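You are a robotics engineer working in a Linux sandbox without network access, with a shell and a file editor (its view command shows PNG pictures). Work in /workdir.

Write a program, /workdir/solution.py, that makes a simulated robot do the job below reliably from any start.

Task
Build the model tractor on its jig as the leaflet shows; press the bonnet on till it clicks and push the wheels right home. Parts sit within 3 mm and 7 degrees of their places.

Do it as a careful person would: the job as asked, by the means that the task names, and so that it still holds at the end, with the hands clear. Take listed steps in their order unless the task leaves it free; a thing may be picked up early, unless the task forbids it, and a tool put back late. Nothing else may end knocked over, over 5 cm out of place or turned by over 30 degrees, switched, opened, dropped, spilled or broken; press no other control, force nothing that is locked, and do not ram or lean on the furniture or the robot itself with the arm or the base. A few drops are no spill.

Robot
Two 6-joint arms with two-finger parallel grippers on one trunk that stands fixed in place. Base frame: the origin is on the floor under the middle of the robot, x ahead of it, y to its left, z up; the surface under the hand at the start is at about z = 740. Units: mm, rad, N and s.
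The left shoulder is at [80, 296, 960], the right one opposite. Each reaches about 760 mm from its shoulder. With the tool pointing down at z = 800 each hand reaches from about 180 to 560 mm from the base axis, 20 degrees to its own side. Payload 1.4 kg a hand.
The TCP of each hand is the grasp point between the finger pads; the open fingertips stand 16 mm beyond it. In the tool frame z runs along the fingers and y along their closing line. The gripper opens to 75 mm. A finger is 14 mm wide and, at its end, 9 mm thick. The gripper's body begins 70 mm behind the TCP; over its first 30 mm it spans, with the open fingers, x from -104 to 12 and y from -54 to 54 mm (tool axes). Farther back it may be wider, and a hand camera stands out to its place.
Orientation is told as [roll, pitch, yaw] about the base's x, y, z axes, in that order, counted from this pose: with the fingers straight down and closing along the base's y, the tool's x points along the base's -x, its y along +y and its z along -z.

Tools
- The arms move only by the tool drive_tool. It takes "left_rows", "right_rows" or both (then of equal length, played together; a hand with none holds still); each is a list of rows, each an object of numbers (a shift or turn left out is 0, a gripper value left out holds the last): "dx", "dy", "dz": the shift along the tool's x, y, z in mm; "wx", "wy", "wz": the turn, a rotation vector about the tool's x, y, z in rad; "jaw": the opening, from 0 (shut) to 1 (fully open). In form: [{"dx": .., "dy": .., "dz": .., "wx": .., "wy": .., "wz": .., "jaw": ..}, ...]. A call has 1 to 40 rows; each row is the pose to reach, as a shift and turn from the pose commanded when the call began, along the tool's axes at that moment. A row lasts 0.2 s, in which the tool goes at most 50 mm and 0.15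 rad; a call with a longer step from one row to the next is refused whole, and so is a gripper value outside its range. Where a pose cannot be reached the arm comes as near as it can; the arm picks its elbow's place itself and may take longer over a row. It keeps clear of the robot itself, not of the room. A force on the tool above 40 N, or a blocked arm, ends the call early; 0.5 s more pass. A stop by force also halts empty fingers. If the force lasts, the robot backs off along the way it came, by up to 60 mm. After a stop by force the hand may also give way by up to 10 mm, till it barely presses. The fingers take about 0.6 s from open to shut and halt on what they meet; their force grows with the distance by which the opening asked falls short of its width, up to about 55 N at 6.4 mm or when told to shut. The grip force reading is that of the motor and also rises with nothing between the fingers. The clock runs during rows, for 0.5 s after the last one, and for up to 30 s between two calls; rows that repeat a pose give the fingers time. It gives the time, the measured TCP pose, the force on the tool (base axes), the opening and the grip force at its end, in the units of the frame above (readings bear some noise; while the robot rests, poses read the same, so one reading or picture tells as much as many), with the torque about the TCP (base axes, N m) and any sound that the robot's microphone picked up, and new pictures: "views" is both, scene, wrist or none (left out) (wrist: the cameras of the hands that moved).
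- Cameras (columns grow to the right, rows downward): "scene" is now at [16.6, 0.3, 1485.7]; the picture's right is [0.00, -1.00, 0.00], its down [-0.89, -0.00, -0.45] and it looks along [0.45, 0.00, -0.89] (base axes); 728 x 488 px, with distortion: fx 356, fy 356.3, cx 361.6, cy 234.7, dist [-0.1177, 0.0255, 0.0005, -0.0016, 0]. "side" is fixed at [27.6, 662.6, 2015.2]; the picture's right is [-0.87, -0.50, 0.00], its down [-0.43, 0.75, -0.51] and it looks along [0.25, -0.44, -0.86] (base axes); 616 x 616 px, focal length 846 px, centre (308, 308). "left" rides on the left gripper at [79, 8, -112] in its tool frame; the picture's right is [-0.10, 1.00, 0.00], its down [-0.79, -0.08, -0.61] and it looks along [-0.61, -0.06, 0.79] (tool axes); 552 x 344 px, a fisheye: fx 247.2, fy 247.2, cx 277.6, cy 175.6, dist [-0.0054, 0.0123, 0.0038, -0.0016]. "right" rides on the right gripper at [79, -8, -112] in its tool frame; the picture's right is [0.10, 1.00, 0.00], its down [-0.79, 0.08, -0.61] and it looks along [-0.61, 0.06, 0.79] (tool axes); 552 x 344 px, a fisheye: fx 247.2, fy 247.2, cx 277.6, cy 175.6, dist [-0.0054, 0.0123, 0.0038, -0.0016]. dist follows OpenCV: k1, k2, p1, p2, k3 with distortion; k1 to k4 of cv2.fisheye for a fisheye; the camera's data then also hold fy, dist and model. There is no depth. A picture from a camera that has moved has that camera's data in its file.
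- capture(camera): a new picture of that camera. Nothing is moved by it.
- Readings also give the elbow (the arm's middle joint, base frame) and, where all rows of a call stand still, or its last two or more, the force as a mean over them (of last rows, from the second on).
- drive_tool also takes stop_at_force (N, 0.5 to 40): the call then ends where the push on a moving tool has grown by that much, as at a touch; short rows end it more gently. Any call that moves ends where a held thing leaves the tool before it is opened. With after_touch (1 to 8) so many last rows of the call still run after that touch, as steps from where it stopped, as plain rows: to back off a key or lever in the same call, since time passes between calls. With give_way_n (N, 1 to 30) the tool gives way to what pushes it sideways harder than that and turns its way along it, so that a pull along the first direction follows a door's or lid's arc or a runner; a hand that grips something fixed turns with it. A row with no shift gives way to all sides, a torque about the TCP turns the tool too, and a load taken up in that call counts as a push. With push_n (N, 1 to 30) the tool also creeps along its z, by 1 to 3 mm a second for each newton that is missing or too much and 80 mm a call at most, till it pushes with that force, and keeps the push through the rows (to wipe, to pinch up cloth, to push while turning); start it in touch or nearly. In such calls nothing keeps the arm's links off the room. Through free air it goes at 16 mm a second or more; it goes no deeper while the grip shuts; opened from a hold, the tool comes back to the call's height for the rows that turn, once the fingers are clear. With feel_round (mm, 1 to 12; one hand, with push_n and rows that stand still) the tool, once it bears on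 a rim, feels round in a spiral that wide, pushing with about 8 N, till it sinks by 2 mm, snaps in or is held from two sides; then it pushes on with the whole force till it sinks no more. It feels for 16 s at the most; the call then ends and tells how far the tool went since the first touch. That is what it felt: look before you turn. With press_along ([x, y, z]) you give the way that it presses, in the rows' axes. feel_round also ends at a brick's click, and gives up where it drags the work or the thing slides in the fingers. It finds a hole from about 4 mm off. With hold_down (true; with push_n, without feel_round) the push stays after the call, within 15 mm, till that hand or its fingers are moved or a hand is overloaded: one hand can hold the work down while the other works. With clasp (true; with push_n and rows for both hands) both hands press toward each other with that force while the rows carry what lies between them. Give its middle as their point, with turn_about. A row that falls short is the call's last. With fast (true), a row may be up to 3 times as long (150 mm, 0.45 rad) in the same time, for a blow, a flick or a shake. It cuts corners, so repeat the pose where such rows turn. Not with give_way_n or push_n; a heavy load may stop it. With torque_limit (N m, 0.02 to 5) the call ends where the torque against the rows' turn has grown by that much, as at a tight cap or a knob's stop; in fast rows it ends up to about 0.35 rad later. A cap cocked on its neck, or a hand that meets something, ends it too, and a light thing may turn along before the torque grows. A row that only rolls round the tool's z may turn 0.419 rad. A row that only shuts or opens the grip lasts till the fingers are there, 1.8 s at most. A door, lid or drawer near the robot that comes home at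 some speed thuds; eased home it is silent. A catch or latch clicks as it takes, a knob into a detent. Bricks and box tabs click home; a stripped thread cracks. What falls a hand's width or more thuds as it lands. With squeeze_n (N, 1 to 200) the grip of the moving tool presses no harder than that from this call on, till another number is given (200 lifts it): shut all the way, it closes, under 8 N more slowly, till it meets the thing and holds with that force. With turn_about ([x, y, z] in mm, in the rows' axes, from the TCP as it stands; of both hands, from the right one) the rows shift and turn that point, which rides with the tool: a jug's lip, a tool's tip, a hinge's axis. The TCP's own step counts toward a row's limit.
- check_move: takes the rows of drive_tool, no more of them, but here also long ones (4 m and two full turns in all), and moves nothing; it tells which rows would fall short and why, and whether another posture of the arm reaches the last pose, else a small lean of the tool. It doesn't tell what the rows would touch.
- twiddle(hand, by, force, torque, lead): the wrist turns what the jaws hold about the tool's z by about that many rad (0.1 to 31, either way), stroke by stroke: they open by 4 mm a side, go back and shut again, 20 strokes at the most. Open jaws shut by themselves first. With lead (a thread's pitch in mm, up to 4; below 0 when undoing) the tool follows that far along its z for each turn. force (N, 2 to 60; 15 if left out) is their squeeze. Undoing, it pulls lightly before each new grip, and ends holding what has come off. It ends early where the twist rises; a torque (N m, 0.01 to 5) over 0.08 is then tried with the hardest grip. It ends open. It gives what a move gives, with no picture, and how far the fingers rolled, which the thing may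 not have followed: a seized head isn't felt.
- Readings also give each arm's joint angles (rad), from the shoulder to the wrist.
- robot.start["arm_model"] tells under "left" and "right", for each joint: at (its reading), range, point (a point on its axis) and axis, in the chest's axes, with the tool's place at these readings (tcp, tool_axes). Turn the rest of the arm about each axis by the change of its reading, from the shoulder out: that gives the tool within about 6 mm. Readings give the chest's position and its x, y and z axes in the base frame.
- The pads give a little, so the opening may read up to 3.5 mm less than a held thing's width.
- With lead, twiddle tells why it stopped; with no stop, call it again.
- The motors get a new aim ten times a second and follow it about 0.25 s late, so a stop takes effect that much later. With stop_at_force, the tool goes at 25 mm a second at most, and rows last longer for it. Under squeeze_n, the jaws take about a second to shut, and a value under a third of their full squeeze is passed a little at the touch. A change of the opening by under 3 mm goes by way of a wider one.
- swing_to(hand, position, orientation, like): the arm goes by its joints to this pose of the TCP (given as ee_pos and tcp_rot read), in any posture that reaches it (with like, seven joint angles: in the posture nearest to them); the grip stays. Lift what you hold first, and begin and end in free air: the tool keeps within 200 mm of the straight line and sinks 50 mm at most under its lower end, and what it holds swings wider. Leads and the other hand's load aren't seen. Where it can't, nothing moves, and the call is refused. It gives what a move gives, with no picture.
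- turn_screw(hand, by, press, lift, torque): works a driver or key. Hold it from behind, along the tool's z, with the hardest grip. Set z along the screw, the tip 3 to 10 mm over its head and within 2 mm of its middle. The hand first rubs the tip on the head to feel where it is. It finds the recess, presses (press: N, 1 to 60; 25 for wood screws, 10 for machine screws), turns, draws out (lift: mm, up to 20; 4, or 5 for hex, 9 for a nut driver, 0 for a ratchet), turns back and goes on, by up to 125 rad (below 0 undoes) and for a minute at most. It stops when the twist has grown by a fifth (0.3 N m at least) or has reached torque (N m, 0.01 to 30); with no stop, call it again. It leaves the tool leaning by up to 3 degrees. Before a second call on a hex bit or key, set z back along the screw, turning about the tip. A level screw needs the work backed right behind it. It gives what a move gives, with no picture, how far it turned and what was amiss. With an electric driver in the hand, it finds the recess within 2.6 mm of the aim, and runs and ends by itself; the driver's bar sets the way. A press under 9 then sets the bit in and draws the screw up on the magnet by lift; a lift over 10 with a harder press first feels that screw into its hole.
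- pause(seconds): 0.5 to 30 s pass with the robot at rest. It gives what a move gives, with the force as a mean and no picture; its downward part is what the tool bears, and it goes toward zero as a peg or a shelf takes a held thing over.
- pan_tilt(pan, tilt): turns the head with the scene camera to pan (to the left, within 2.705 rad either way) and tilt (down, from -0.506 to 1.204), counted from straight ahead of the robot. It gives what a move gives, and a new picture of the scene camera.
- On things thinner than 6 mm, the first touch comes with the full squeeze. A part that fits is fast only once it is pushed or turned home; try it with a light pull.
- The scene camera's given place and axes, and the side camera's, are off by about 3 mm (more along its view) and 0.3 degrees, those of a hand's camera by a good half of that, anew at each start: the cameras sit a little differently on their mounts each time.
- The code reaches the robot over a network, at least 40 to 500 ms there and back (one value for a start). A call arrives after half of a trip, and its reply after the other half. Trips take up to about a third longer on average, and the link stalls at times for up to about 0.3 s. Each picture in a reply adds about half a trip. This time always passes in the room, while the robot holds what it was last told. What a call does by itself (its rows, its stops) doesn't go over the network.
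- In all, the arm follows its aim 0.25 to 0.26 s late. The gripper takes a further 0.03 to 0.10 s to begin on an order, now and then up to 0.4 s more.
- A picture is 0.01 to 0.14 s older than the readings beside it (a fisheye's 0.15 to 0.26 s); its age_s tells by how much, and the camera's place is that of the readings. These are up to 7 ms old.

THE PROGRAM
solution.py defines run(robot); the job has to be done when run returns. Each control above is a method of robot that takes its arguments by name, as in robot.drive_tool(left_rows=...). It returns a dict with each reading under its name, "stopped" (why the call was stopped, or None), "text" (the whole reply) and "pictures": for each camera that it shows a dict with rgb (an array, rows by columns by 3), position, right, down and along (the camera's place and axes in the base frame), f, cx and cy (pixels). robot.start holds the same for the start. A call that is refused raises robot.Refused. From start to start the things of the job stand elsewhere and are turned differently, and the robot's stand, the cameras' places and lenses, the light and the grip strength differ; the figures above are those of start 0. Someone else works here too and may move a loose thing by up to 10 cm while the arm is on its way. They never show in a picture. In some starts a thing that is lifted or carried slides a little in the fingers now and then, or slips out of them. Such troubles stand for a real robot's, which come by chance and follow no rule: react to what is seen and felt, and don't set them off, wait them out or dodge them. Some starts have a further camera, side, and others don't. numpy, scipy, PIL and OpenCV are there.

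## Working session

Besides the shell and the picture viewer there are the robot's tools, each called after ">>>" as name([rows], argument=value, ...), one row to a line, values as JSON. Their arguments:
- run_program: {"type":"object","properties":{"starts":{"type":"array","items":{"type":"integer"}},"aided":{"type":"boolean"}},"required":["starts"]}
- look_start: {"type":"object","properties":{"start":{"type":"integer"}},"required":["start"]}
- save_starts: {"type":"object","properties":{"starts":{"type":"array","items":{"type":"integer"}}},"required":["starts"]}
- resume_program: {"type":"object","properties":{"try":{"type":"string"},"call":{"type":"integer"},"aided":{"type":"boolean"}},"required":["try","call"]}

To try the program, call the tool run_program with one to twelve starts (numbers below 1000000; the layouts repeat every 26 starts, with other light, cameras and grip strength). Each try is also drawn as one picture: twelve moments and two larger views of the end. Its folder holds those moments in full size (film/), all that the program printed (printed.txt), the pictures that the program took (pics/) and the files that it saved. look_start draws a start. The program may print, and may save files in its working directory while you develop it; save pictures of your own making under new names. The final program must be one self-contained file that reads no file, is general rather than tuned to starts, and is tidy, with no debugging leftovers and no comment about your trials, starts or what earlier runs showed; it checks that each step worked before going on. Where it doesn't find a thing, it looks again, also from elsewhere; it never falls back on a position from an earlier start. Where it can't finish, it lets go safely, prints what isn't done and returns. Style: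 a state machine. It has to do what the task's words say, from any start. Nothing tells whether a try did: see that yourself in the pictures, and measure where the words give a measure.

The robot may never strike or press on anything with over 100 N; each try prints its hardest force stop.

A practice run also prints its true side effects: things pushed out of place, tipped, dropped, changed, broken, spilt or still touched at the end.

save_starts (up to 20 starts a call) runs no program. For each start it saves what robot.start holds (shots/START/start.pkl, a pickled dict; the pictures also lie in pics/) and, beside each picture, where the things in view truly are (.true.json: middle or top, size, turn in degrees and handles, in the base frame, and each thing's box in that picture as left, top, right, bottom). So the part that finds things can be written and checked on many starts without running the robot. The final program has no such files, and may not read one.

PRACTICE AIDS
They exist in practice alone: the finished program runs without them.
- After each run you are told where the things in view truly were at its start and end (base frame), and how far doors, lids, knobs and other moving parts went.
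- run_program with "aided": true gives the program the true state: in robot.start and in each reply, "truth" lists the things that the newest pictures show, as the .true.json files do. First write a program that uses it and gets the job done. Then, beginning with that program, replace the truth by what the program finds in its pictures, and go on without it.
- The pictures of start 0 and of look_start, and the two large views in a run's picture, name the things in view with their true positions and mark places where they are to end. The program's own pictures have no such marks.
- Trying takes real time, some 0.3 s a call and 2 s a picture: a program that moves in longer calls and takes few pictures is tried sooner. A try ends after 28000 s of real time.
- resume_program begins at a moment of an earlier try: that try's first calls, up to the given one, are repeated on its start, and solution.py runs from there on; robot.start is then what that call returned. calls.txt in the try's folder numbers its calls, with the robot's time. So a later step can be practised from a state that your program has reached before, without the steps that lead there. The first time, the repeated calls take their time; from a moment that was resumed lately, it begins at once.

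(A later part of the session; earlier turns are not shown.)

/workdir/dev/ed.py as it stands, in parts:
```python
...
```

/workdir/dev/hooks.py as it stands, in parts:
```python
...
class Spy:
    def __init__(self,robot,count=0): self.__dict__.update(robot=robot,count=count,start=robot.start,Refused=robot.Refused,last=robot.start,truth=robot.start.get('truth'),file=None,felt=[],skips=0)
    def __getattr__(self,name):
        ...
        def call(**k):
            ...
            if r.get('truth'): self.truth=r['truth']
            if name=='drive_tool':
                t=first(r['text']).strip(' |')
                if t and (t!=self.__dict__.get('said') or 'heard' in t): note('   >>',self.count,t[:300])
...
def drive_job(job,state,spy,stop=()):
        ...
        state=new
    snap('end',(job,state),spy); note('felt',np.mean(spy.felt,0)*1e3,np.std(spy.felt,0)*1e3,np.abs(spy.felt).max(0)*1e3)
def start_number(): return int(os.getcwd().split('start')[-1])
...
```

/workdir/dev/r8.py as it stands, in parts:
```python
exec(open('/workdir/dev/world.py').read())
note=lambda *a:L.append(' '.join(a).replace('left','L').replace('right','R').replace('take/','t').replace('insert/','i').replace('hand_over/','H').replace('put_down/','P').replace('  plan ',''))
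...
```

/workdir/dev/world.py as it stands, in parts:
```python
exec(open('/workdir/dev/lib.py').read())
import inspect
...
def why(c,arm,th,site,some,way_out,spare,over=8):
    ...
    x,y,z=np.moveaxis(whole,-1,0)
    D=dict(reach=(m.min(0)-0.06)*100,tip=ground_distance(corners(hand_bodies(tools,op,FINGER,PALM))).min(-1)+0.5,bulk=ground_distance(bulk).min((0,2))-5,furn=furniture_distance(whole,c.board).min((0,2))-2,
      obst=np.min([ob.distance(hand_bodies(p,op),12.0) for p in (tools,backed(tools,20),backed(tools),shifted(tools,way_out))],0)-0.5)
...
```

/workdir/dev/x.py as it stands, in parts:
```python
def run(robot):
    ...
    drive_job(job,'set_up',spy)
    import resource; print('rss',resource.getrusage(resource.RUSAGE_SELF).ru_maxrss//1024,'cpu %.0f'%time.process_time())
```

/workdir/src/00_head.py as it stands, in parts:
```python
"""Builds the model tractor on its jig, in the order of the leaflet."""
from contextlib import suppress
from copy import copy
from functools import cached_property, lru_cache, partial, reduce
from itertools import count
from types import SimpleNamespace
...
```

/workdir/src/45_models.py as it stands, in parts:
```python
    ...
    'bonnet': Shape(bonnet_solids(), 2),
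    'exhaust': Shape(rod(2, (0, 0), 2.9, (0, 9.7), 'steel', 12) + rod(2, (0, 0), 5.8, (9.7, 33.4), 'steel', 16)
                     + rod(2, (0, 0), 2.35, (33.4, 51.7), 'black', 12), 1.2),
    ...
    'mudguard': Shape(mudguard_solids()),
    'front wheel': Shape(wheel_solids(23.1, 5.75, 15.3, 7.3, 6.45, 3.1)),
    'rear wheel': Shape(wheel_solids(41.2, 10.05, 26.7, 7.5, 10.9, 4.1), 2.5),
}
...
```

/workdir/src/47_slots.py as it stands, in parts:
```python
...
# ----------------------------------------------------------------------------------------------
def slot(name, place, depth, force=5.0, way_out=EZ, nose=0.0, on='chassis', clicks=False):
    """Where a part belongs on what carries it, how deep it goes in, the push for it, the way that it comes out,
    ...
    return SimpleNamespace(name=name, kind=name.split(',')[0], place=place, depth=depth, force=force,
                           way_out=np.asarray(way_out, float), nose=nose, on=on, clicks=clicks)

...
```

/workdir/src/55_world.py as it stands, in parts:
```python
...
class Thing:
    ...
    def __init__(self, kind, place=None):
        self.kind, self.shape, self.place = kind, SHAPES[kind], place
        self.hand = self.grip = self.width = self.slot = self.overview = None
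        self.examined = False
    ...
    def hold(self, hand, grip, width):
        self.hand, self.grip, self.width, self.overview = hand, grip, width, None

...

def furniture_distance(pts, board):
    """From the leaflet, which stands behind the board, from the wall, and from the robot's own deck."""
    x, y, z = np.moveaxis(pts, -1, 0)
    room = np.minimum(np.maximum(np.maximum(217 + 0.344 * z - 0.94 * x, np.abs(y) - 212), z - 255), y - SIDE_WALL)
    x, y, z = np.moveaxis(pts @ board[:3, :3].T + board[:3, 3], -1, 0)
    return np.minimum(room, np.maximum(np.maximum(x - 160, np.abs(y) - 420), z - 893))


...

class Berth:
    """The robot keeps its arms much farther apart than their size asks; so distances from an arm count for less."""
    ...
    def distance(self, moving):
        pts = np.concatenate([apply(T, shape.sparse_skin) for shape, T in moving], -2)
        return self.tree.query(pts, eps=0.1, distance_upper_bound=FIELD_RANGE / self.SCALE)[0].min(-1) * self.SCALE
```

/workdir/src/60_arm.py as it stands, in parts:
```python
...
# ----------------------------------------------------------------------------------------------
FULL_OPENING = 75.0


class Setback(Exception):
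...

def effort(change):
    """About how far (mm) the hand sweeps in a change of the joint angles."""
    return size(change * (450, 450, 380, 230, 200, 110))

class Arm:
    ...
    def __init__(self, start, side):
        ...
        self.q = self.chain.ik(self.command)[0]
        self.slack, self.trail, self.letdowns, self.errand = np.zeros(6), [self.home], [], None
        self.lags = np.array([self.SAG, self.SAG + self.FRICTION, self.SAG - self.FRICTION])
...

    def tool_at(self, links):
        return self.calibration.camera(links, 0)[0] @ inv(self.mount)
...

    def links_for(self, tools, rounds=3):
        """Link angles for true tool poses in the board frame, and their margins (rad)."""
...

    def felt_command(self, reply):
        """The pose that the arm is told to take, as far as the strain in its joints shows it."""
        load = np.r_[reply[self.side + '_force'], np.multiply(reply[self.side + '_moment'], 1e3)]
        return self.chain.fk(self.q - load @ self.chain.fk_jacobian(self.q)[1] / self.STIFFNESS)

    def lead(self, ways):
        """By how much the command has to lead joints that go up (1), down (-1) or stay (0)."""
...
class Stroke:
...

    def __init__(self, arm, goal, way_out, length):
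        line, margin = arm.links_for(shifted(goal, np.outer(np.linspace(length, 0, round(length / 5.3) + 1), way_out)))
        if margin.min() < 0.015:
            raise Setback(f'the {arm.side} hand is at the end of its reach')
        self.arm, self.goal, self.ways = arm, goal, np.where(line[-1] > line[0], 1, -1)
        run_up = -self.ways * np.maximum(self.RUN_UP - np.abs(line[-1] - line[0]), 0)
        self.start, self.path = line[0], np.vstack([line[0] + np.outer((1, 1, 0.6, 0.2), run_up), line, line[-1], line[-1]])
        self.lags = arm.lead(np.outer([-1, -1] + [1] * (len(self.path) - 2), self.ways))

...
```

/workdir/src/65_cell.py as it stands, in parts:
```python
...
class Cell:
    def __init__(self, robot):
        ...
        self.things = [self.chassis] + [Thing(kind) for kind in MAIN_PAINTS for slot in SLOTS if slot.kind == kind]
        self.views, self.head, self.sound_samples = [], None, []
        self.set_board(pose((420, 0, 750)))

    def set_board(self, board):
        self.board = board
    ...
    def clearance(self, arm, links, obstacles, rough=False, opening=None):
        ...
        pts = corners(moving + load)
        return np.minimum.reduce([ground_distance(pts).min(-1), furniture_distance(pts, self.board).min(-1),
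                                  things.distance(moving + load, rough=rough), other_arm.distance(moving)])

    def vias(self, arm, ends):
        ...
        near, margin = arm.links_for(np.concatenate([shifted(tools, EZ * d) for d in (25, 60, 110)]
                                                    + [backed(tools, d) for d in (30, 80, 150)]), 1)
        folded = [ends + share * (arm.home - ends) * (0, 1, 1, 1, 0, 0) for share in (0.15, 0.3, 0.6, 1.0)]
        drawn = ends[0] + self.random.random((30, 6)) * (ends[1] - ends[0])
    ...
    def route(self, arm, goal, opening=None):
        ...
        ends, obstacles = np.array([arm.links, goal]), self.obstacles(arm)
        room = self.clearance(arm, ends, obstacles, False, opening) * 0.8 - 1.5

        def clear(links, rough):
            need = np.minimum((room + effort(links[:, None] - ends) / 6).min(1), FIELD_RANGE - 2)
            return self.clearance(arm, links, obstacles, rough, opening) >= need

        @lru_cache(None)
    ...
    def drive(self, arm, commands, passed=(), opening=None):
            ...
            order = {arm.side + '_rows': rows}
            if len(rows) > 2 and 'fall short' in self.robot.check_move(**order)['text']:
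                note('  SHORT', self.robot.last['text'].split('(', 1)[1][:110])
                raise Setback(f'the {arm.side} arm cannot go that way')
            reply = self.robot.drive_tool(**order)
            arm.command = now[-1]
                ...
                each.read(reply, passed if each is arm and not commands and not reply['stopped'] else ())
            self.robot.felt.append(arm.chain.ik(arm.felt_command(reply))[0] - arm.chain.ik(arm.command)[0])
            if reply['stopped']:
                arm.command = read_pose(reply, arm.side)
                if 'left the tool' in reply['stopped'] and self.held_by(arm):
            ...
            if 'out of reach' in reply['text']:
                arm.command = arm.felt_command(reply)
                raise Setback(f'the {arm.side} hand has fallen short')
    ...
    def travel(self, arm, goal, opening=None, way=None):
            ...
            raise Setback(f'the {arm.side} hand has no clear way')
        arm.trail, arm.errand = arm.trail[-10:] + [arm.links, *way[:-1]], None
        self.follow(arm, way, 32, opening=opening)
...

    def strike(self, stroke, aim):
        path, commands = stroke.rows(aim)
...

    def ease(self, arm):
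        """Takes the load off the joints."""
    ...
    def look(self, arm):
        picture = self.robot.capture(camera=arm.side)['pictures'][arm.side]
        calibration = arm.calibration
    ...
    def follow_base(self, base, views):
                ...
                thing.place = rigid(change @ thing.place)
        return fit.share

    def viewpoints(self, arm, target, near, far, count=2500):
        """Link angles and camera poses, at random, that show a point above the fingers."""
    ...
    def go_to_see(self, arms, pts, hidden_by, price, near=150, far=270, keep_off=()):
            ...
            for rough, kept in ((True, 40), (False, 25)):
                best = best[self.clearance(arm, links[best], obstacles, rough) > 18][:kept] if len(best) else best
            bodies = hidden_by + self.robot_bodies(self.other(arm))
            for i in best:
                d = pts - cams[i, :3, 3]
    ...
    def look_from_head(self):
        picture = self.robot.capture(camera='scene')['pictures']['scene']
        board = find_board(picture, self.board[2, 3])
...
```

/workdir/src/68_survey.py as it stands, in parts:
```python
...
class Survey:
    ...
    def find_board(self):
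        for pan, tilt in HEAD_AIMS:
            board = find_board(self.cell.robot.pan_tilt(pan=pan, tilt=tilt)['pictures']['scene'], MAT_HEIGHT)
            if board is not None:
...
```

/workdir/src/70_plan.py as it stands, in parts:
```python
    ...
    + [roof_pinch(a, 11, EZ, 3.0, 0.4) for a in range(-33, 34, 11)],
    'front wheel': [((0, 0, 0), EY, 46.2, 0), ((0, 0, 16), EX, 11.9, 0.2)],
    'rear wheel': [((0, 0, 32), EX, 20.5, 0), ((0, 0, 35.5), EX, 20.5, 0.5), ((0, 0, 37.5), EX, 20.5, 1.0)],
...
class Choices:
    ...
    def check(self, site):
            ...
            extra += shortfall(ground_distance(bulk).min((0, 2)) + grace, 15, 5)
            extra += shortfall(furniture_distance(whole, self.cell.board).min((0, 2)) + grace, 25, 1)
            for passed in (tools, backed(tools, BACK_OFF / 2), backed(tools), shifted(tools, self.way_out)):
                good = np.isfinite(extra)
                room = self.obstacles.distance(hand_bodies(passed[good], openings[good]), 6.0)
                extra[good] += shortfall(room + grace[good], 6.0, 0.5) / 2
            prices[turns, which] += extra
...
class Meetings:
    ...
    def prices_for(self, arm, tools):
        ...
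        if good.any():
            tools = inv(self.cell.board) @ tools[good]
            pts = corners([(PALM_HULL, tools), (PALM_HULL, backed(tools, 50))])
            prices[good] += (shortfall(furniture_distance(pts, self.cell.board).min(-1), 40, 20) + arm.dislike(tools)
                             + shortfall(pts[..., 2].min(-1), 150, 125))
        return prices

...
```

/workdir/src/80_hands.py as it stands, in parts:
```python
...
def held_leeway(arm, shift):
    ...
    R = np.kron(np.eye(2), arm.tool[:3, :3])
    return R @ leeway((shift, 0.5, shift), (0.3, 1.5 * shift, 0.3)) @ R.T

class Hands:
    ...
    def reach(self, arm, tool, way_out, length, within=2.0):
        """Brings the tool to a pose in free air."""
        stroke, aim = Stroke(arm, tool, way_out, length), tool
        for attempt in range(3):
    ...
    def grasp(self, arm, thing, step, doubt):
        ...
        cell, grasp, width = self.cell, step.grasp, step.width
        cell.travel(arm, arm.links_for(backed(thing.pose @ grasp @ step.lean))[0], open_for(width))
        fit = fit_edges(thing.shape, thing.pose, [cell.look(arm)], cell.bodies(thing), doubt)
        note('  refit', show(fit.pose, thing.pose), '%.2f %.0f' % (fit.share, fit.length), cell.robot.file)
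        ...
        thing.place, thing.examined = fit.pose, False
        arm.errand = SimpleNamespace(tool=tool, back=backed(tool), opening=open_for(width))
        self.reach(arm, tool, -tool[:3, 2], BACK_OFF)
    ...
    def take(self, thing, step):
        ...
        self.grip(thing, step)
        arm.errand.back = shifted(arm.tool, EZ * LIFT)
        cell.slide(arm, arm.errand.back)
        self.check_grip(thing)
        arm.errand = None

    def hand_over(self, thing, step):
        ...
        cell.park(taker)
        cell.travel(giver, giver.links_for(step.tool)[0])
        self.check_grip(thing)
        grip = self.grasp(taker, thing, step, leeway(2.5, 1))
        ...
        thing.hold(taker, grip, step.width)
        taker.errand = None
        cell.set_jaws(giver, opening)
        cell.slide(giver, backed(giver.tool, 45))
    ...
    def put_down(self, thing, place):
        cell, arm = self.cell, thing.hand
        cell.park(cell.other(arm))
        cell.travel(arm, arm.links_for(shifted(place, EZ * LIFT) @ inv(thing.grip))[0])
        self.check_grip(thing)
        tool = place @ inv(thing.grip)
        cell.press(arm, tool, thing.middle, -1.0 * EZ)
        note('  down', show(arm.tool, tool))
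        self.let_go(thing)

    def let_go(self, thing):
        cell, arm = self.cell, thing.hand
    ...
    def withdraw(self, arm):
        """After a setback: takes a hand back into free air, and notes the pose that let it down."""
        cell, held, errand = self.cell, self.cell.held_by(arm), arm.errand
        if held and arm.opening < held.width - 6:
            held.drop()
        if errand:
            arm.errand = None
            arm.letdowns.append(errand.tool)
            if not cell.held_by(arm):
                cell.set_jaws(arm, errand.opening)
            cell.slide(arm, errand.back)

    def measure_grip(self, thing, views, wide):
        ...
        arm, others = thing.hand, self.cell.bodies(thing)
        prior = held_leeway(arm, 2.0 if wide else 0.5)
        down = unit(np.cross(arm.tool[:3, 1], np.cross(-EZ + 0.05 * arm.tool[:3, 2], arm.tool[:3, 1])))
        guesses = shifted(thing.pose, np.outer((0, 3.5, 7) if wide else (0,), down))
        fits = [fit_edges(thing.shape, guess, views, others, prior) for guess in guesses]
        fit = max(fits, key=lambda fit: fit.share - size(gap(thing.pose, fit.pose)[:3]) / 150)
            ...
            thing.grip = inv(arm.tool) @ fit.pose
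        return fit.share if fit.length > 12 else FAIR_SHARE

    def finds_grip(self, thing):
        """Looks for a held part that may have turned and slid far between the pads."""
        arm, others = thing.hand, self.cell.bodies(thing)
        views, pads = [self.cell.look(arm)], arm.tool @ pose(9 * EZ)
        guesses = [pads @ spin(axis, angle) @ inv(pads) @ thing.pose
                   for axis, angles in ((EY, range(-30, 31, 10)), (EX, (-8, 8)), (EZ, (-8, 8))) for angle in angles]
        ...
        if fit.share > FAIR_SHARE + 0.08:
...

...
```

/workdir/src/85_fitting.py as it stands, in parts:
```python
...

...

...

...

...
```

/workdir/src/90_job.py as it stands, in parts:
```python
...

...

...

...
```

```bash
cd /workdir; cp -r src /tmp/src_028; cat > dev/t.py <<'EOF'
exec(open('dev/ed.py').read())
sub('00_',('from contextlib','import re\nfrom contextlib'),('import count','import count, product'))
sub('45_',("rod(2, (0, 0), 2.9, (0, 9.7), 'steel', 12)","rod(2, (0, 0), 2.75, (0, 9.7), 'black', 12)"),
 ('wheel_solids(23.1,','wheel_solids(23.5,'),('wheel_solids(41.2,','wheel_solids(41.35,'))
sub('47_',("on='chassis', clicks=False):","on='chassis', clicks=False, covered=False):"),("clicks=clicks)","clicks=clicks, covered=covered)"),
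 ("5.8),","5.8, covered=True),"),("4.9),","4.9, covered=True),"))
sub('55_',('''def furniture_distance(pts, board):
    """From the leaflet, which stands behind the board, from the wall, and from the robot's own deck."""
    x, y, z = np.moveaxis(pts, -1, 0)
    room = np.minimum(np.maximum(np.maximum(217 + 0.344 * z - 0.94 * x, np.abs(y) - 212), z - 255), y - SIDE_WALL)
    x, y, z = np.moveaxis(pts @ board[:3, :3].T + board[:3, 3], -1, 0)
    return np.minimum(room, np.maximum(np.maximum(x - 160, np.abs(y) - 420), z - 893))
''','''def furniture_distance(pts):
    """From the leaflet, which stands behind the board, and from the wall."""
    x, y, z = np.moveaxis(pts, -1, 0)
    return np.minimum(np.maximum(np.maximum(217 + 0.344 * z - 0.94 * x, np.abs(y) - 212), z - 255), y - SIDE_WALL)


def trunk_distance(pts):
    """From the robot's own deck and the stands of its arms, for points in the base frame."""
    beyond = np.abs(pts) - (160, 420, 870)
    deck = size(np.maximum(beyond, 0)) + np.minimum(beyond.max(-1), 0)
    return np.minimum(deck, np.maximum(np.hypot(pts[..., 0] - 60, np.abs(pts[..., 1]) - 300) - 70, pts[..., 2] - 1000))
'''),
 ('''class Berth:''','''def outline_points(bodies):
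    return np.concatenate([apply(T, shape.sparse_skin) for shape, T in bodies], -2)


class Berth:'''),
 ('''        pts = np.concatenate([apply(T, shape.sparse_skin) for shape, T in moving], -2)
        return self.tree.query(pts, eps=0.1, distance_upper_bound=FIELD_RANGE / self.SCALE)[0].min(-1) * self.SCALE''',
 '''        far = FIELD_RANGE / self.SCALE
        return self.tree.query(outline_points(moving), eps=0.1, distance_upper_bound=far)[0].min(-1) * self.SCALE'''),
 ("self.hand = self.grip = self.width = self.slot","self.hand = self.grip = self.first_grip = self.width = self.slot"),
 ("self.hand, self.grip, self.width, self.overview = hand, grip, width, None","self.hand, self.grip, self.first_grip, self.width, self.overview = hand, grip, grip, width, None"))
sub('60_',("self.slack, self.trail, self.letdowns, self.errand = np.zeros(6), [self.home], [], None","self.slack, self.trail, self.letdowns, self.aim, self.retreat = np.zeros(6), [self.home], [], None, None"),
 ('''    def links_for(''','''    def trunk_room(self, links, opening=None):
        """How much nearer the arm may come to the trunk, both as it reads and as it truly is."""
        read = self.chain.fk(links)
        pts = outline_points(self.limbs(links, read)[2:] + hand_bodies(read, self.opening if opening is None else opening))
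        true = apply(inv(self.calibration.from_base) @ self.tool_at(links) @ inv(read), pts)
        return np.minimum(trunk_distance(pts) - 10, trunk_distance(true) - 2).min(-1)

    def links_for('''),
 ('''    def felt_command(self, reply):
        """The pose that the arm is told to take, as far as the strain in its joints shows it."""
        load = np.r_[reply[self.side + '_force'], np.multiply(reply[self.side + '_moment'], 1e3)]
        return self.chain.fk(self.q - load @ self.chain.fk_jacobian(self.q)[1] / self.STIFFNESS)

''',''),
 ('''def effort(change):
    """About how far (mm) the hand sweeps in a change of the joint angles."""
    return size(change * (450, 450, 380, 230, 200, 110))''','''def effort(change):
    """About how far (mm) the hand sweeps in a change of the joint angles."""
    return size(change * LEVERS)'''),
 ("FULL_OPENING = 75.0\n","FULL_OPENING = 75.0\nLEVERS = np.array([450, 450, 380, 230, 200, 110])\n"),
 ('''    def __init__(self, arm, goal, way_out, length):
        line, margin''','''    def __init__(self, arm, goal, way_out, length, room):
        """The run-up is shortened, or a joint that hardly moves gets it from the other side, where room asks for it."""
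        line, margin'''),
 ('''        self.arm, self.goal, self.ways = arm, goal, np.where(line[-1] > line[0], 1, -1)
        run_up = -self.ways * np.maximum(self.RUN_UP - np.abs(line[-1] - line[0]), 0)
        self.start, self.path = line[0], np.vstack([line[0] + np.outer((1, 1, 0.6, 0.2), run_up), line, line[-1], line[-1]])
''','''        moves = line[-1] - line[0]
        options = np.array(list(product((1, 0.6, 0.3), *[(1, -1)[:1 + idle] for idle in np.abs(moves) * LEVERS < 2.5])))
        shares, flips = options[:, :1], options[:, 1:]
        ways = np.where(flips * moves > 0, 1, -1)
        starts = line[-1] - ways * np.maximum(shares * self.RUN_UP, flips * np.abs(moves))
        rooms = room(np.vstack([starts, line[0]]), np.vstack([starts - ways * arm.FRICTION, line[0]]))
        best = np.argmin(np.maximum(min(rooms[-1], 8) - rooms[:-1], 0) ** 2 / 12 + 2 * (1 - shares[:, 0]) + 0.3 * (flips < 0).sum(1))
        line = np.where(flips[best] > 0, line, line[-1])
        self.arm, self.goal, self.ways, self.start = arm, goal, ways[best], line[0]
        self.path = np.vstack([line[0] + np.outer((1, 1, 0.6, 0.2), starts[best] - line[0]), line, line[-1], line[-1]])
'''))
sub('65_',("self.views, self.head, self.sound_samples = [], None, []","self.views, self.head, self.sound_samples, self.latched = [], None, [], False"),
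 ('''    def set_board(''','''    def ask(self, control, **arguments):
        """Calls one of the robot's controls, and listens for the bonnet's catch."""
        reply = getattr(self.robot, control)(**arguments)
        for sound in re.findall(r'\\b(?:snap|click|pop)', reply['text'].partition('heard')[2]):
            self.latched = sound != 'pop'
        return reply

    def set_board('''),
 ("furniture_distance(pts, self.board).min(-1),\n","furniture_distance(pts).min(-1),\n"),
 ('''        room = self.clearance(arm, ends, obstacles, False, opening) * 0.8 - 1.5
''','''        room, trunk_room = self.clearance(arm, ends, obstacles, False, opening) * 0.8 - 1.5, arm.trunk_room(ends, opening) - 1
'''),
 ('''            need = np.minimum((room + effort(links[:, None] - ends) / 6).min(1), FIELD_RANGE - 2)
            return self.clearance(arm, links, obstacles, rough, opening) >= need
''','''            gone = effort(links[:, None] - ends)
            good = self.clearance(arm, links, obstacles, rough, opening) >= np.minimum((room + gone / 6).min(1), FIELD_RANGE - 2)
            return good & (arm.trunk_room(links, opening) >= np.minimum((trunk_room + gone / 25).min(1), 14))
'''),
 ('''+ [backed(tools, d) for d in (30, 80, 150)]), 1)''','''+ [backed(tools, d) for d in (30, 80, 150)]
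                                                    + [shifted(tools, (d / 6, 0, d)) for d in (60, 130)]), 1)'''),
 ("self.robot.check_move(**order)","self.ask('check_move', **order)"),("self.robot.drive_tool(**order)","self.ask('drive_tool', **order)"),
 ("            self.robot.felt.append(arm.chain.ik(arm.felt_command(reply))[0] - arm.chain.ik(arm.command)[0])\n",""),
 ("arm.command = arm.felt_command(reply)","arm.command = read_pose(reply, arm.side)"),
 ("arm.trail, arm.errand = arm.trail","arm.trail, arm.retreat = arm.trail"),
 ('''    def strike(self''','''    def stroke(self, arm, goal, way_out, length, deeper=0.0):
        """A stroke whose run-up has room, also when it is aimed deeper than the goal."""
        obstacles = self.obstacles(arm)
        onward = np.diff(arm.links_for(shifted(goal, np.outer((0, -deeper), way_out)))[0], axis=0)

        def room(links, commands):
            return np.minimum.reduce([self.clearance(arm, links, obstacles), arm.trunk_room(commands) + 8,
                                      self.clearance(arm, links + onward, obstacles)])

        return Stroke(arm, goal, way_out, length, room)

    def strike(self'''),
 ('''    def ease(self''','''    def wiggle(self, arm, tool, way_out):
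        """Leans toward poses round one that lies beyond what the tool touches, so that a lead-in can draw a part in."""
        rounds = swung(way_out, np.arange(12) * np.pi / 3, unit(np.cross(way_out, EY))) * np.linspace(1.0, 2.2, 12)[:, None]
        links = arm.links_for(shifted(tool, np.vstack([rounds, (0, 0, 0)])))[0]
        commands = links + arm.lead(np.where(links > arm.links, 1, -1))
        return self.drive(arm, arm.chain.fk(np.repeat(commands, 2, 0)))

    def ease(self'''),
 ("picture = self.robot.capture(camera=arm.side)","picture = self.ask('capture', camera=arm.side)"),
 ("picture = self.robot.capture(camera='scene')","picture = self.ask('capture', camera='scene')"),
 ('''                best = best[self.clearance(arm, links[best], obstacles, rough) > 18][:kept] if len(best) else best
''','''                best = best[self.clearance(arm, links[best], obstacles, rough) > 18][:kept] if len(best) else best
            best = best[arm.trunk_room(links[best]) > 15] if len(best) else best
'''))
sub('68_',("self.cell.robot.pan_tilt(pan","self.cell.ask('pan_tilt', pan"))
sub('70_',("EY, 46.2, 0)","EY, 47.0, 0)"),
 ("furniture_distance(whole, self.cell.board).min((0, 2)) + grace, 25, 1)\n","furniture_distance(whole).min((0, 2)) + grace, 25, 1)\n            extra += shortfall(self.arm.trunk_room(links[[1, 2]], openings).min(0) + 2 * grace, 30, 6)\n"),
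 ("openings[good]), 6.0)\n                extra[good] += shortfall(room + grace[good], 6.0, 0.5) / 2","openings[good]), 9.0)\n                extra[good] += shortfall(room + grace[good], 9.0, 0.5) / 2"),
 ('''            tools = inv(self.cell.board) @ tools[good]
            pts = corners([(PALM_HULL, tools), (PALM_HULL, backed(tools, 50))])
            prices[good] += (shortfall(furniture_distance(pts, self.cell.board).min(-1), 40, 20) + arm.dislike(tools)
                             + shortfall(pts[..., 2].min(-1), 150, 125))
''','''            tools = inv(self.cell.board) @ tools[good]
            pts = corners([(PALM_HULL, tools), (PALM_HULL, backed(tools, 50))])
            room = np.minimum(furniture_distance(pts), trunk_distance(apply(self.cell.board, pts)) - 20)
            prices[good] += shortfall(room.min(-1), 40, 20) + shortfall(pts[..., 2].min(-1), 150, 125) + arm.dislike(tools)
'''))
sub('80_',("stroke, aim = Stroke(arm, tool, way_out, length), tool","stroke, aim = self.cell.stroke(arm, tool, way_out, length), tool"),
 ('''        cell.travel(arm, arm.links_for(backed(thing.pose @ grasp @ step.lean))[0], open_for(width))
''','''        arm.aim = thing.pose @ grasp @ step.lean
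        cell.travel(arm, arm.links_for(backed(arm.aim))[0], open_for(width))
'''),
 ("arm.errand = SimpleNamespace(tool=tool, back=backed(tool), opening=open_for(width))","arm.retreat = SimpleNamespace(tool=backed(tool), opening=open_for(width))"),
 ('''        arm.errand.back = shifted(arm.tool, EZ * LIFT)
        cell.slide(arm, arm.errand.back)
        self.check_grip(thing)
        arm.errand = None
''','''        arm.retreat.tool = shifted(arm.tool, EZ * LIFT)
        cell.slide(arm, arm.retreat.tool)
        self.check_grip(thing)
'''),
 ('''        cell.travel(giver, giver.links_for(step.tool)[0])
''','''        giver.aim = step.tool
        cell.travel(giver, giver.links_for(step.tool)[0])
'''),
 ("        taker.errand = None\n","        taker.retreat = None\n"),
 ('''        cell.travel(arm, arm.links_for(shifted(place, EZ * LIFT) @ inv(thing.grip))[0])
''','''        arm.aim = place @ inv(thing.grip)
        cell.travel(arm, arm.links_for(shifted(arm.aim, EZ * LIFT))[0])
'''),
 ('''        cell, arm = self.cell, thing.hand
        openings = open_for(thing.width, np.array([SPARE_TO_LEAVE, 14, 20, 28]))
        room = Obstacles(cell.bodies(thing)).distance(hand_bodies(np.array([arm.tool] * 4), openings))
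        cell.ease(arm)
        thing.place, thing.hand = thing.pose, None
        cell.set_jaws(arm, openings[np.argmax(np.minimum(room, (openings - thing.width) / 3))])
        arm.errand = SimpleNamespace(tool=arm.tool, back=backed(arm.tool), opening=arm.opening)
        cell.slide(arm, arm.errand.back)
        arm.errand = None
''','''        """Opens the fingers and draws them back, so wide and along such a line as leaves them the most room."""
        cell, arm = self.cell, thing.hand
        cell.ease(arm)
        thing.place, thing.hand = thing.pose, None
        spares, slants = np.array(list(product((SPARE_TO_LEAVE, 13, 19, 26), (0, -0.35, 0.35, -0.8, 0.8)))).T
        openings, steps = open_for(thing.width, spares), np.linspace(0, BACK_OFF, 8)
        tools = arm.tool @ pose(unit(np.outer(slants, EX) - EZ)[:, None] * steps[:, None])
        links, margin = arm.links_for(tools)
        room = cell.clearance(arm, links.reshape(-1, 6), cell.obstacles(arm), False, np.repeat(openings, len(steps)))
        room = np.minimum(room.reshape(margin.shape), arm.trunk_room(links[:, -1], openings)[:, None] + 3 + BACK_OFF - steps)
        best = np.argmin(np.exp(-room / 3).sum(1) + 0.1 * np.abs(slants) + 10 * (margin.min(1) < 0.02))
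        note('  leaves', spares[best], slants[best], room[best])
        arm.retreat = SimpleNamespace(tool=tools[best, -1], opening=openings[best])
        self.draw_back(arm)

    def draw_back(self, arm):
        retreat, arm.retreat = arm.retreat, None
        if not self.cell.held_by(arm):
            self.cell.set_jaws(arm, retreat.opening)
        self.cell.slide(arm, retreat.tool)
'''),
 ('''        cell, held, errand = self.cell, self.cell.held_by(arm), arm.errand
''','''        held = self.cell.held_by(arm)
'''),
 ('''        if errand:
            arm.errand = None
            arm.letdowns.append(errand.tool)
            if not cell.held_by(arm):
                cell.set_jaws(arm, errand.opening)
            cell.slide(arm, errand.back)
''','''        if arm.aim is not None:
            arm.letdowns.append(arm.aim)
            arm.aim = None
        if arm.retreat:
            self.draw_back(arm)
'''),
 ('''        prior = held_leeway(arm, 2.0 if wide else 0.5)
''','''        prior = held_leeway(arm, 0.5 if not wide else 1.3 if len(views) == 1 else 2.0)
        last = arm.tool @ nudged(thing.first_grip, gap(thing.first_grip, thing.grip) * (1, 0.6, 1, 0.6, 1, 0.6))
'''),
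 ('''        guesses = shifted(thing.pose, np.outer((0, 3.5, 7) if wide else (0,), down))
''','''        guesses = [last]
        if wide:
            guesses += [*shifted(last, np.outer((3.5, 7), down)), arm.tool @ thing.first_grip]
'''),
 ('''        views, pads = [self.cell.look(arm)], arm.tool @ pose(9 * EZ)
''','''        views, pads = [self.cell.look(arm)], arm.tool @ pose(9 * EZ)
        if self.measure_grip(thing, views, True) > FAIR_SHARE + 0.1:
            return True
'''),
 ('''        if fit.share > FAIR_SHARE + 0.08:
            thing.grip = inv(arm.tool) @ fit.pose
''','''        if fit.share > FAIR_SHARE + 0.08:
            thing.hold(arm, inv(arm.tool) @ fit.pose, thing.width)
'''),
 ("(0.3, 1.5 * shift, 0.3)","(0.4, 1.5 * shift, 0.4)"))
sub('85_',("self.arm, self.eyes, self.clicked = thing.hand, [thing.hand], False","self.arm, self.eyes = thing.hand, [thing.hand]"),
 ('''        self.cell.follow_base(self.cell.thing(self.slot.on), views)
''','''        self.base_share = self.cell.follow_base(self.cell.thing(self.slot.on), views)
'''),
 ('''        cell.park(cell.other(arm))
''','''        cell.park(cell.other(arm))
        arm.aim = self.tool_at(0)
'''),
 ('''        arm.errand = SimpleNamespace(tool=self.tool_at(0), back=arm.tool, opening=open_for(self.thing.width))
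        stroke, search = Stroke(arm, self.tool_at(depth + 5), way_out, self.hover - 5), Search(way_out)
''','''        arm.retreat = SimpleNamespace(tool=arm.tool, opening=open_for(self.thing.width))
        stroke, search = cell.stroke(arm, self.tool_at(depth + 5), way_out, self.hover - 5, 8.5), Search(way_out)
'''),
 ("'base', show(cell.chassis.pose), len(self.eyes))","'base %.2f' % self.base_share, show(cell.chassis.pose), len(self.eyes))"),
 ("for strokes in range(2, 16):","for strokes in range(2, 12):"),
 ('''            if height < depth - 1.8 and size(aside) < 3:
                return
            miss = gap(aim, arm.tool)[:3] - bias[:3]
            bias[:3] += (miss - way_out * (miss @ way_out)) / min(strokes, 3)
            search.missed_at(aside)
''','''            if self.entered():
                return
            miss = gap(aim, arm.tool)[:3] - bias[:3]
            bias[:3] += (miss - way_out * (miss @ way_out)) / min(strokes, 3)
            if size(aside - search.best) < 1.7:
                cell.wiggle(arm, shifted(arm.tool, -5.5 * way_out + (search.best - aside) / 2), way_out)
                share = self.watch()
                note('  wiggle %.1f' % (self.offset()[0] - depth), self.offset()[1], '%.2f %.2f' % (share, self.base_share), show(cell.chassis.pose))
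                if self.entered():
                    return
            search.missed_at(aside)
'''),
 ('''    def tool_at(''','''    def entered(self):
        height, aside = self.offset()
        return height < self.slot.depth - 2.2 and size(aside) < 3

    def tool_at('''),
 ("(0.55 - size(self.places - place))","(0.7 - size(self.places - place))"),("0.55 / self.STEP","0.65 / self.STEP"),
 ('''            self.clicked |= any(sound in reply['text'] for sound in ('click', 'snap'))
''',''),("(self.clicked or not slot.clicks)","(cell.latched or not slot.clicks)"))
sub('90_',('''        cell, self.clearing = self.cell, False
''','''        cell, self.clearing = self.cell, False
        bonnet = cell.thing('bonnet')
        if bonnet.slot and not cell.latched and self.reopen(bonnet):
            return 'grip_again'
'''),
 ('''        cell, part = self.cell, self.part
        if self.clearing:
''','''        cell, part = self.cell, self.part
        self.settle()
        if self.clearing:
'''),
 ('''    def set_up(self):
''','''    def settle(self):
        """The arms have done what they were at."""
        for arm in self.cell.arms:
            arm.aim = arm.retreat = None

    def reopen(self, thing):
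        """Puts a fitted part back at the head of the list, unless it was seen to often enough."""
        if self.repairs.count(thing.slot.name) >= REPAIRS_PER_PART:
            return False
        self.repairs.append(thing.slot.name)
        self.todo, self.part, thing.slot = [thing.slot, *self.todo], thing, None
        return True

    def set_up(self):
'''),
 ('''        self.part.slot, self.part, self.setbacks = self.todo.pop(0), None, 0
''','''        self.settle()
        self.part.slot, self.part, self.setbacks = self.todo.pop(0), None, 0
'''),
 ('''        self.todo = [thing.slot for thing in self.cell.things[1:] if thing.slot and self.survey.seating(thing, thing.slot, views) != 'home']
        for thing in self.cell.things[1:]:
            if thing.slot in self.todo and self.repairs.count(thing.slot.name) < REPAIRS_PER_PART:
                self.repairs.append(thing.slot.name)
                self.todo, self.part, thing.slot = [thing.slot], thing, None
                return 'check'
        return 'finish'
''','''        amiss = [thing for thing in self.cell.things[1:] if thing.slot and not thing.slot.covered
                 and (self.survey.seating(thing, thing.slot, views) != 'home' or thing.slot.clicks > self.cell.latched)]
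        if any(self.reopen(thing) for thing in amiss):
            return 'check'
        self.todo = [thing.slot for thing in amiss]
        return 'finish'
'''),
 ('''        if part and part.hand:
            self.clearing |= not self.hands.finds_grip(part)
            return 'plan'
''','''        if part and part.hand:
            self.clearing |= not self.hands.finds_grip(part)
            cell.park(*cell.arms)
            cell.look_from_head()
            return 'plan'
'''))
sub('dev/hooks.py'.replace('dev','/workdir/dev'),(",felt=[]",""),("; note('felt',np.mean(spy.felt,0)*1e3,np.std(spy.felt,0)*1e3,np.abs(spy.felt).max(0)*1e3)",""),
 ("            if name=='drive_tool':\n","            if name!='drive_tool' and 'heard' in r['text']: note('   >>',self.count,name,first(r['text'])[:100])\n            if name=='drive_tool':\n"))
sub('/workdir/dev/world.py',("furn=furniture_distance(whole,c.board).min((0,2))-2,","furn=furniture_distance(whole).min((0,2))-1,trunk=arm.trunk_room(links[[1,2]],op).min(0)-6,"))
EOF
python3 dev/t.py && python3 dev/mk.py dev/hooks.py dev/x.py; grep -n "errand" src/*; cat dev/r8.py; sed -n 80,100p dev/world.py; sed -n 136,143p src/40_*; sed -n 44,52p src/10_*
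```

```text
2798 lines
exec(open('/workdir/dev/world.py').read())
note=lambda *a:L.append(' '.join(a).replace('left','L').replace('right','R').replace('take/','t').replace('insert/','i').replace('hand_over/','H').replace('put_down/','P').replace('  plan ',''))
for s in map(int,sys.argv[2:]):
    c=fake_cell(s); res=[]; t0=time.time()
    for t in c.things[1:]:
        if t.kind not in HOLDERS: t.place=set_down(t.shape,t.place) if beyond_mat(t.middle)>30 or beyond_mat(t.middle)<-30 else t.place
    for sl in SLOTS:
        ts=[t for t in c.things if t.kind==sl.kind and not t.slot]; L=[]
        if not ts: res.append(sl.kind[:3]+':-'); continue
        if sl.kind[:3] not in sys.argv[1] and sys.argv[1]!='all': ts[0].slot=sl; ts[0].place=c.slot_pose(sl)[0]; continue
        ps=[]
        for t in ts:
            L=[]; p=Plan(c,t,sl); ps.append((p.price,L[-1] if L else 'NONE',t))
        pr,txt,t=min(ps,key=lambda x:x[0]); t.slot=sl; t.place=c.slot_pose(sl)[0]
        if pr>2.9 or any(np.isinf(x[0]) for x in ps): res.append(sl.kind[:3]+':'+txt.replace(' ','')+('(oNONE)' if len(ps)>1 and any(np.isinf(x[0]) for x in ps) else ''))
    print(s,c.board[:2,3].astype(int),'%.0fs'%(time.time()-t0),*res,flush=True)
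    return arm.side[0]+': '+' | '.join(o)
def built(s,n):
    c=fake_cell(s)
    for t in c.things[1:]:
        if t.kind not in HOLDERS: t.place=set_down(t.shape,t.place) if beyond_mat(t.middle)>30 or beyond_mat(t.middle)<-30 else t.place
    for sl in SLOTS[:n]:
        t=[t for t in c.things if t.kind==sl.kind and not t.slot][0]; t.slot=sl; t.place=c.slot_pose(sl)[0]
    return c
        pts = pts[np.unique(np.round(pts / step), axis=0, return_index=True)[1]]
        return pts[self.depths(pts).min(1) > -0.5]

    @cached_property
    def sparse_skin(self):
        return np.vstack([self.corners, self.skin[np.unique(np.round(self.skin / 40), axis=0, return_index=True)[1]]])

    @cached_property
    return pose(-(R @ T[..., :3, 3:])[..., 0], R)


def apply(T, pts):
    """Points carried by a pose; by a batch of poses, all the points by each."""
    pts = np.asarray(pts, float)
    return pts @ flip(T[..., :3, :3]) + (T[..., None, :3, 3] if pts.ndim > 1 and T.ndim > 2 else T[..., :3, 3])
```

```bash
cd /workdir; export OMP_NUM_THREADS=1; (timeout 560 python3 dev/r8.py all $(seq 0 2 25) > /tmp/a.txt 2>&1 &) ; timeout 560 python3 dev/r8.py all $(seq 1 2 25) > /tmp/b.txt 2>&1; sleep 10; cat /tmp/a.txt /tmp/b.txt | sort -n | cut -c1-200
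```

```text
0 [420  50] 28s mud:4.5tLHLiR mud:4.5tLHLiR fro:4.0tRHRiL
1 [470   0] 26s mud:4.4tLHLiR mud:5.3tRPRiL fro:4.0tRHRiL fro:4.5tRHRiL
2 [420   0] 27s sea:3.9tLPLiR mud:4.5tRHRiL mud:5.9tLPLiL fro:3.2tRHRiL fro:4.1tRHRiL
3 [370 -50] 27s mud:4.6tRHRiL mud:7.3tLHLHRiL fro:NONE
4 [420   0] 27s mud:4.2tLHLiR mud:5.2tRHRiL fro:3.2tRHRiL fro:4.1tRHRiL
5 [420   0] 28s sea:4.5tLPLiR mud:4.9tLHLiR mud:5.3tRPRiL fro:3.2tRHRiL fro:4.1tRHRiL
6 [470 100] 28s sea:9.1tLPLiL mud:4.5tRHRiL mud:4.3tLPLiL fro:4.0tRHRiL fro:4.8tRHRiL
7 [ 420 -100] 28s sea:3.8tLPLiR mud:4.2tLHLiR mud:8.5tRHRHLiR fro:4.8tRHRiL
8 [370  50] 26s mud:4.3tLHLiR mud:7.3tRHRHLiR
9 [420  50] 28s mud:4.3tLHLiR mud:4.2tLHLiR fro:4.0tRHRiL
10 [470 -50] 29s eng:3.5tRHRiL mud:7.5tRHRHLiR mud:NONE fro:4.1tRHRiL fro:5.0tRHRiL
11 [370 100] 26s mud:4.3tLHLiR mud:5.2tLHLiR rea:2.0tRiR(oNONE)
12 [420   0] 30s rad:5.8tLPLiL sea:3.0tLiL mud:4.4tLHLiR mud:6.1tRPRiR fro:3.2tRHRiL
13 [470   0] 26s bon:3.8tLPLiL mud:4.2tLHLiR mud:3.9tLPLiL fro:4.0tRHRiL fro:4.3tRHRiL
14 [420   0] 28s mud:4.3tLHLiR mud:4.5tLHLiR fro:3.2tRHRiL fro:4.1tRHRiL
15 [470  50] 26s mud:4.7tRHRiL mud:4.6tLPLiL fro:4.0tRHRiL fro:4.6tRHRiL
16 [470   0] 27s eng:5.7tRHRiL sea:3.9tLPLiR mud:4.3tLHLiR mud:5.3tRHRiL fro:4.0tRHRiL fro:4.3tRHRiL
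17 [470 100] 25s mud:5.2tRHRiL mud:5.3tLPLiL fro:4.0tRHRiL fro:4.7tRHRiL
18 [520  50] 18s mud:5.4tLHLiR mud:3.6tLiL fro:5.0tRHRiL(oNONE) fro:NONE rea:3.0tRiR(oNONE)
19 [420 -50] 29s mud:7.4tRHRHLiR mud:4.8tLPLiL
20 [370 100] 26s eng:4.7tLHLiR mud:4.3tLHLiR mud:7.4tRHRHLiR rea:2.0tRiR(oNONE)
21 [370   0] 27s mud:6.0tLHLiR fro:4.2tRHRiL
22 [420  50] 28s mud:4.3tLHLiR mud:5.8tLHLiR fro:4.0tRHRiL
23 [ 420 -100] 27s mud:6.0tRHRiL mud:6.8tRPRiL fro:4.8tRHRiL
24 [470 -50] 27s sea:5.0tLHLiR mud:4.9tLHLiR mud:NONE fro:4.1tRHRiL fro:5.1tRHRiL
25 [520  50] 20s sea:4.3tLPLiR mud:5.3tLHLiR mud:4.0tLPLiL fro:5.0tRHRiL(oNONE) fro:NONE rea:2.9tRiR(oNONE)
```

```bash
cd /workdir; cat > dev/t.py <<'EOF'
exec(open('/workdir/dev/world.py').read())
def load(p):
    job=unsnap(p)[0]; c=job.cell; c.latched=False
    for a in c.arms: a.aim=a.retreat=None
    for t in c.things: t.first_grip=t.grip
    def drive(arm,commands,passed=(),opening=None):
        if len(passed): arm.q=np.array(passed[-1])
        return {'text':''}
    c.drive=drive; c.robot=SimpleNamespace(file='')
    return job,c
for s in (3,0):
  for p in sorted(glob.glob(f'/workdir/runs/028_start{s}/snap_*_release.pkl')):
    job,c=load(p); t0=time.time(); a=job.part.hand
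    sh=c.follow_base(c.thing(job.todo[0].on),c.views[-2:]); g=job.hands.measure_grip(job.part,c.views[-2:],False)
    print(job.todo[0].name,'%.2f %.2f'%(sh,g),end=''); c.wiggle(a,a.tool,job.fitting.way_out); job.hands.let_go(job.part)
for s in (6,):
  for p in sorted(glob.glob(f'/workdir/runs/028_start{s}/snap_*_enter.pkl')):
    job,c=load(p); F=job.fitting; t0=time.time(); st=c.stroke(F.arm,F.tool_at(F.slot.depth+5),F.way_out,F.hover-5,8.5)
    print(p[-14:-10],F.slot.name,((st.path[0]-st.path[-1])*1e3).round(),'%.2f'%c.follow_base(c.thing(job.todo[0].on),c.views[-2:]),'%.1fs'%(time.time()-t0))
EOF
OMP_NUM_THREADS=1 python3 dev/t.py
```

```text
radiator 0.39 0.58engine 0.59 0.58bonnet 0.53 0.64exhaust 0.70 0.67seat 0.58 0.45steering wheel 0.58 0.45mudguard, right 0.43 0.72mudguard, left 0.51 0.62front wheel, right 0.57 0.61radiator 0.48 0.68engine 0.68 0.51bonnet 0.69 0.63exhaust 0.77 0.67seat 0.70 0.66steering wheel 0.66 0.66mudguard, right 0.56 0.77mudguard, left 0.59 0.61front wheel, right 0.59 0.65rear wheel, right 0.63 0.65rear wheel, left 0.51 0.670060 radiator [-16. -25. -35.  53.  30. -30.] 0.67 0.1s
0106 engine [-16. -25. -27.  51. -30. -30.] 0.64 0.1s
0154 bonnet [-16. -25. -47.  56.  30. -30.] 0.67 0.1s
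0192 exhaust [-16. -25. -43.  56.  30. -30.] 0.74 0.1s
0296 steering wheel [-16. -25. -41.  56. -30. -30.] 0.66 0.1s
0357 mudguard, right [-16. -25. -48.  57. -30. -30.] 0.63 0.1s
0427 mudguard, left [-16. -66.  25.  66.  30. -30.] 0.58 0.1s
0507 front wheel, right [ -16.   91. -185.   92.  -30.   30.] 0.62 0.1s
0578 front wheel, right [ -16.  119. -242.  124.   30.   30.] 0.57 0.1s
0649 front wheel, right [ -16.  130. -263.  133.  -30.   30.] 0.61 0.1s
0758 front wheel, right [ -16.   87. -173.   87.  -30.  -30.] 0.16 0.1s
0781 front wheel, right [  16.   82. -172.   87.  -30.   30.] 0.24 0.1s
0808 front wheel, right [ -16.   83. -163.   81.   30.  -30.] 0.57 0.1s
0889 front wheel, left [-16. -42.  81. -38. -30. -30.] 0.53 0.1s
0934 rear wheel, right [ -16.  101. -204.  108.  -30.  -30.] 0.64 0.1s
1060 rear wheel, left [ 21. -36.  72. -55.  30.  30.] 0.53 0.1s
```

```bash
cd /workdir; cat > dev/t.py <<'EOF'
exec(open('dev/ed.py').read())
sub('65_',("        return fit.share\n\n    def viewpoints","        return fit.share if fit.length > 12 else FAIR_SHARE\n\n    def viewpoints"))
sub('85_',('''        views = self.look()
        share =''','''        views = self.look()
        if self.base_share < FAIR_SHARE - 0.07:
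            raise Setback(f'the {self.slot.on} is not where it was')
        share ='''))
EOF
python3 dev/t.py && python3 dev/mk.py dev/hooks.py dev/x.py; df -h /workdir | tail -1
```

```text
2800 lines
/dev/vda        252G  3.3G   78G   4% /
```

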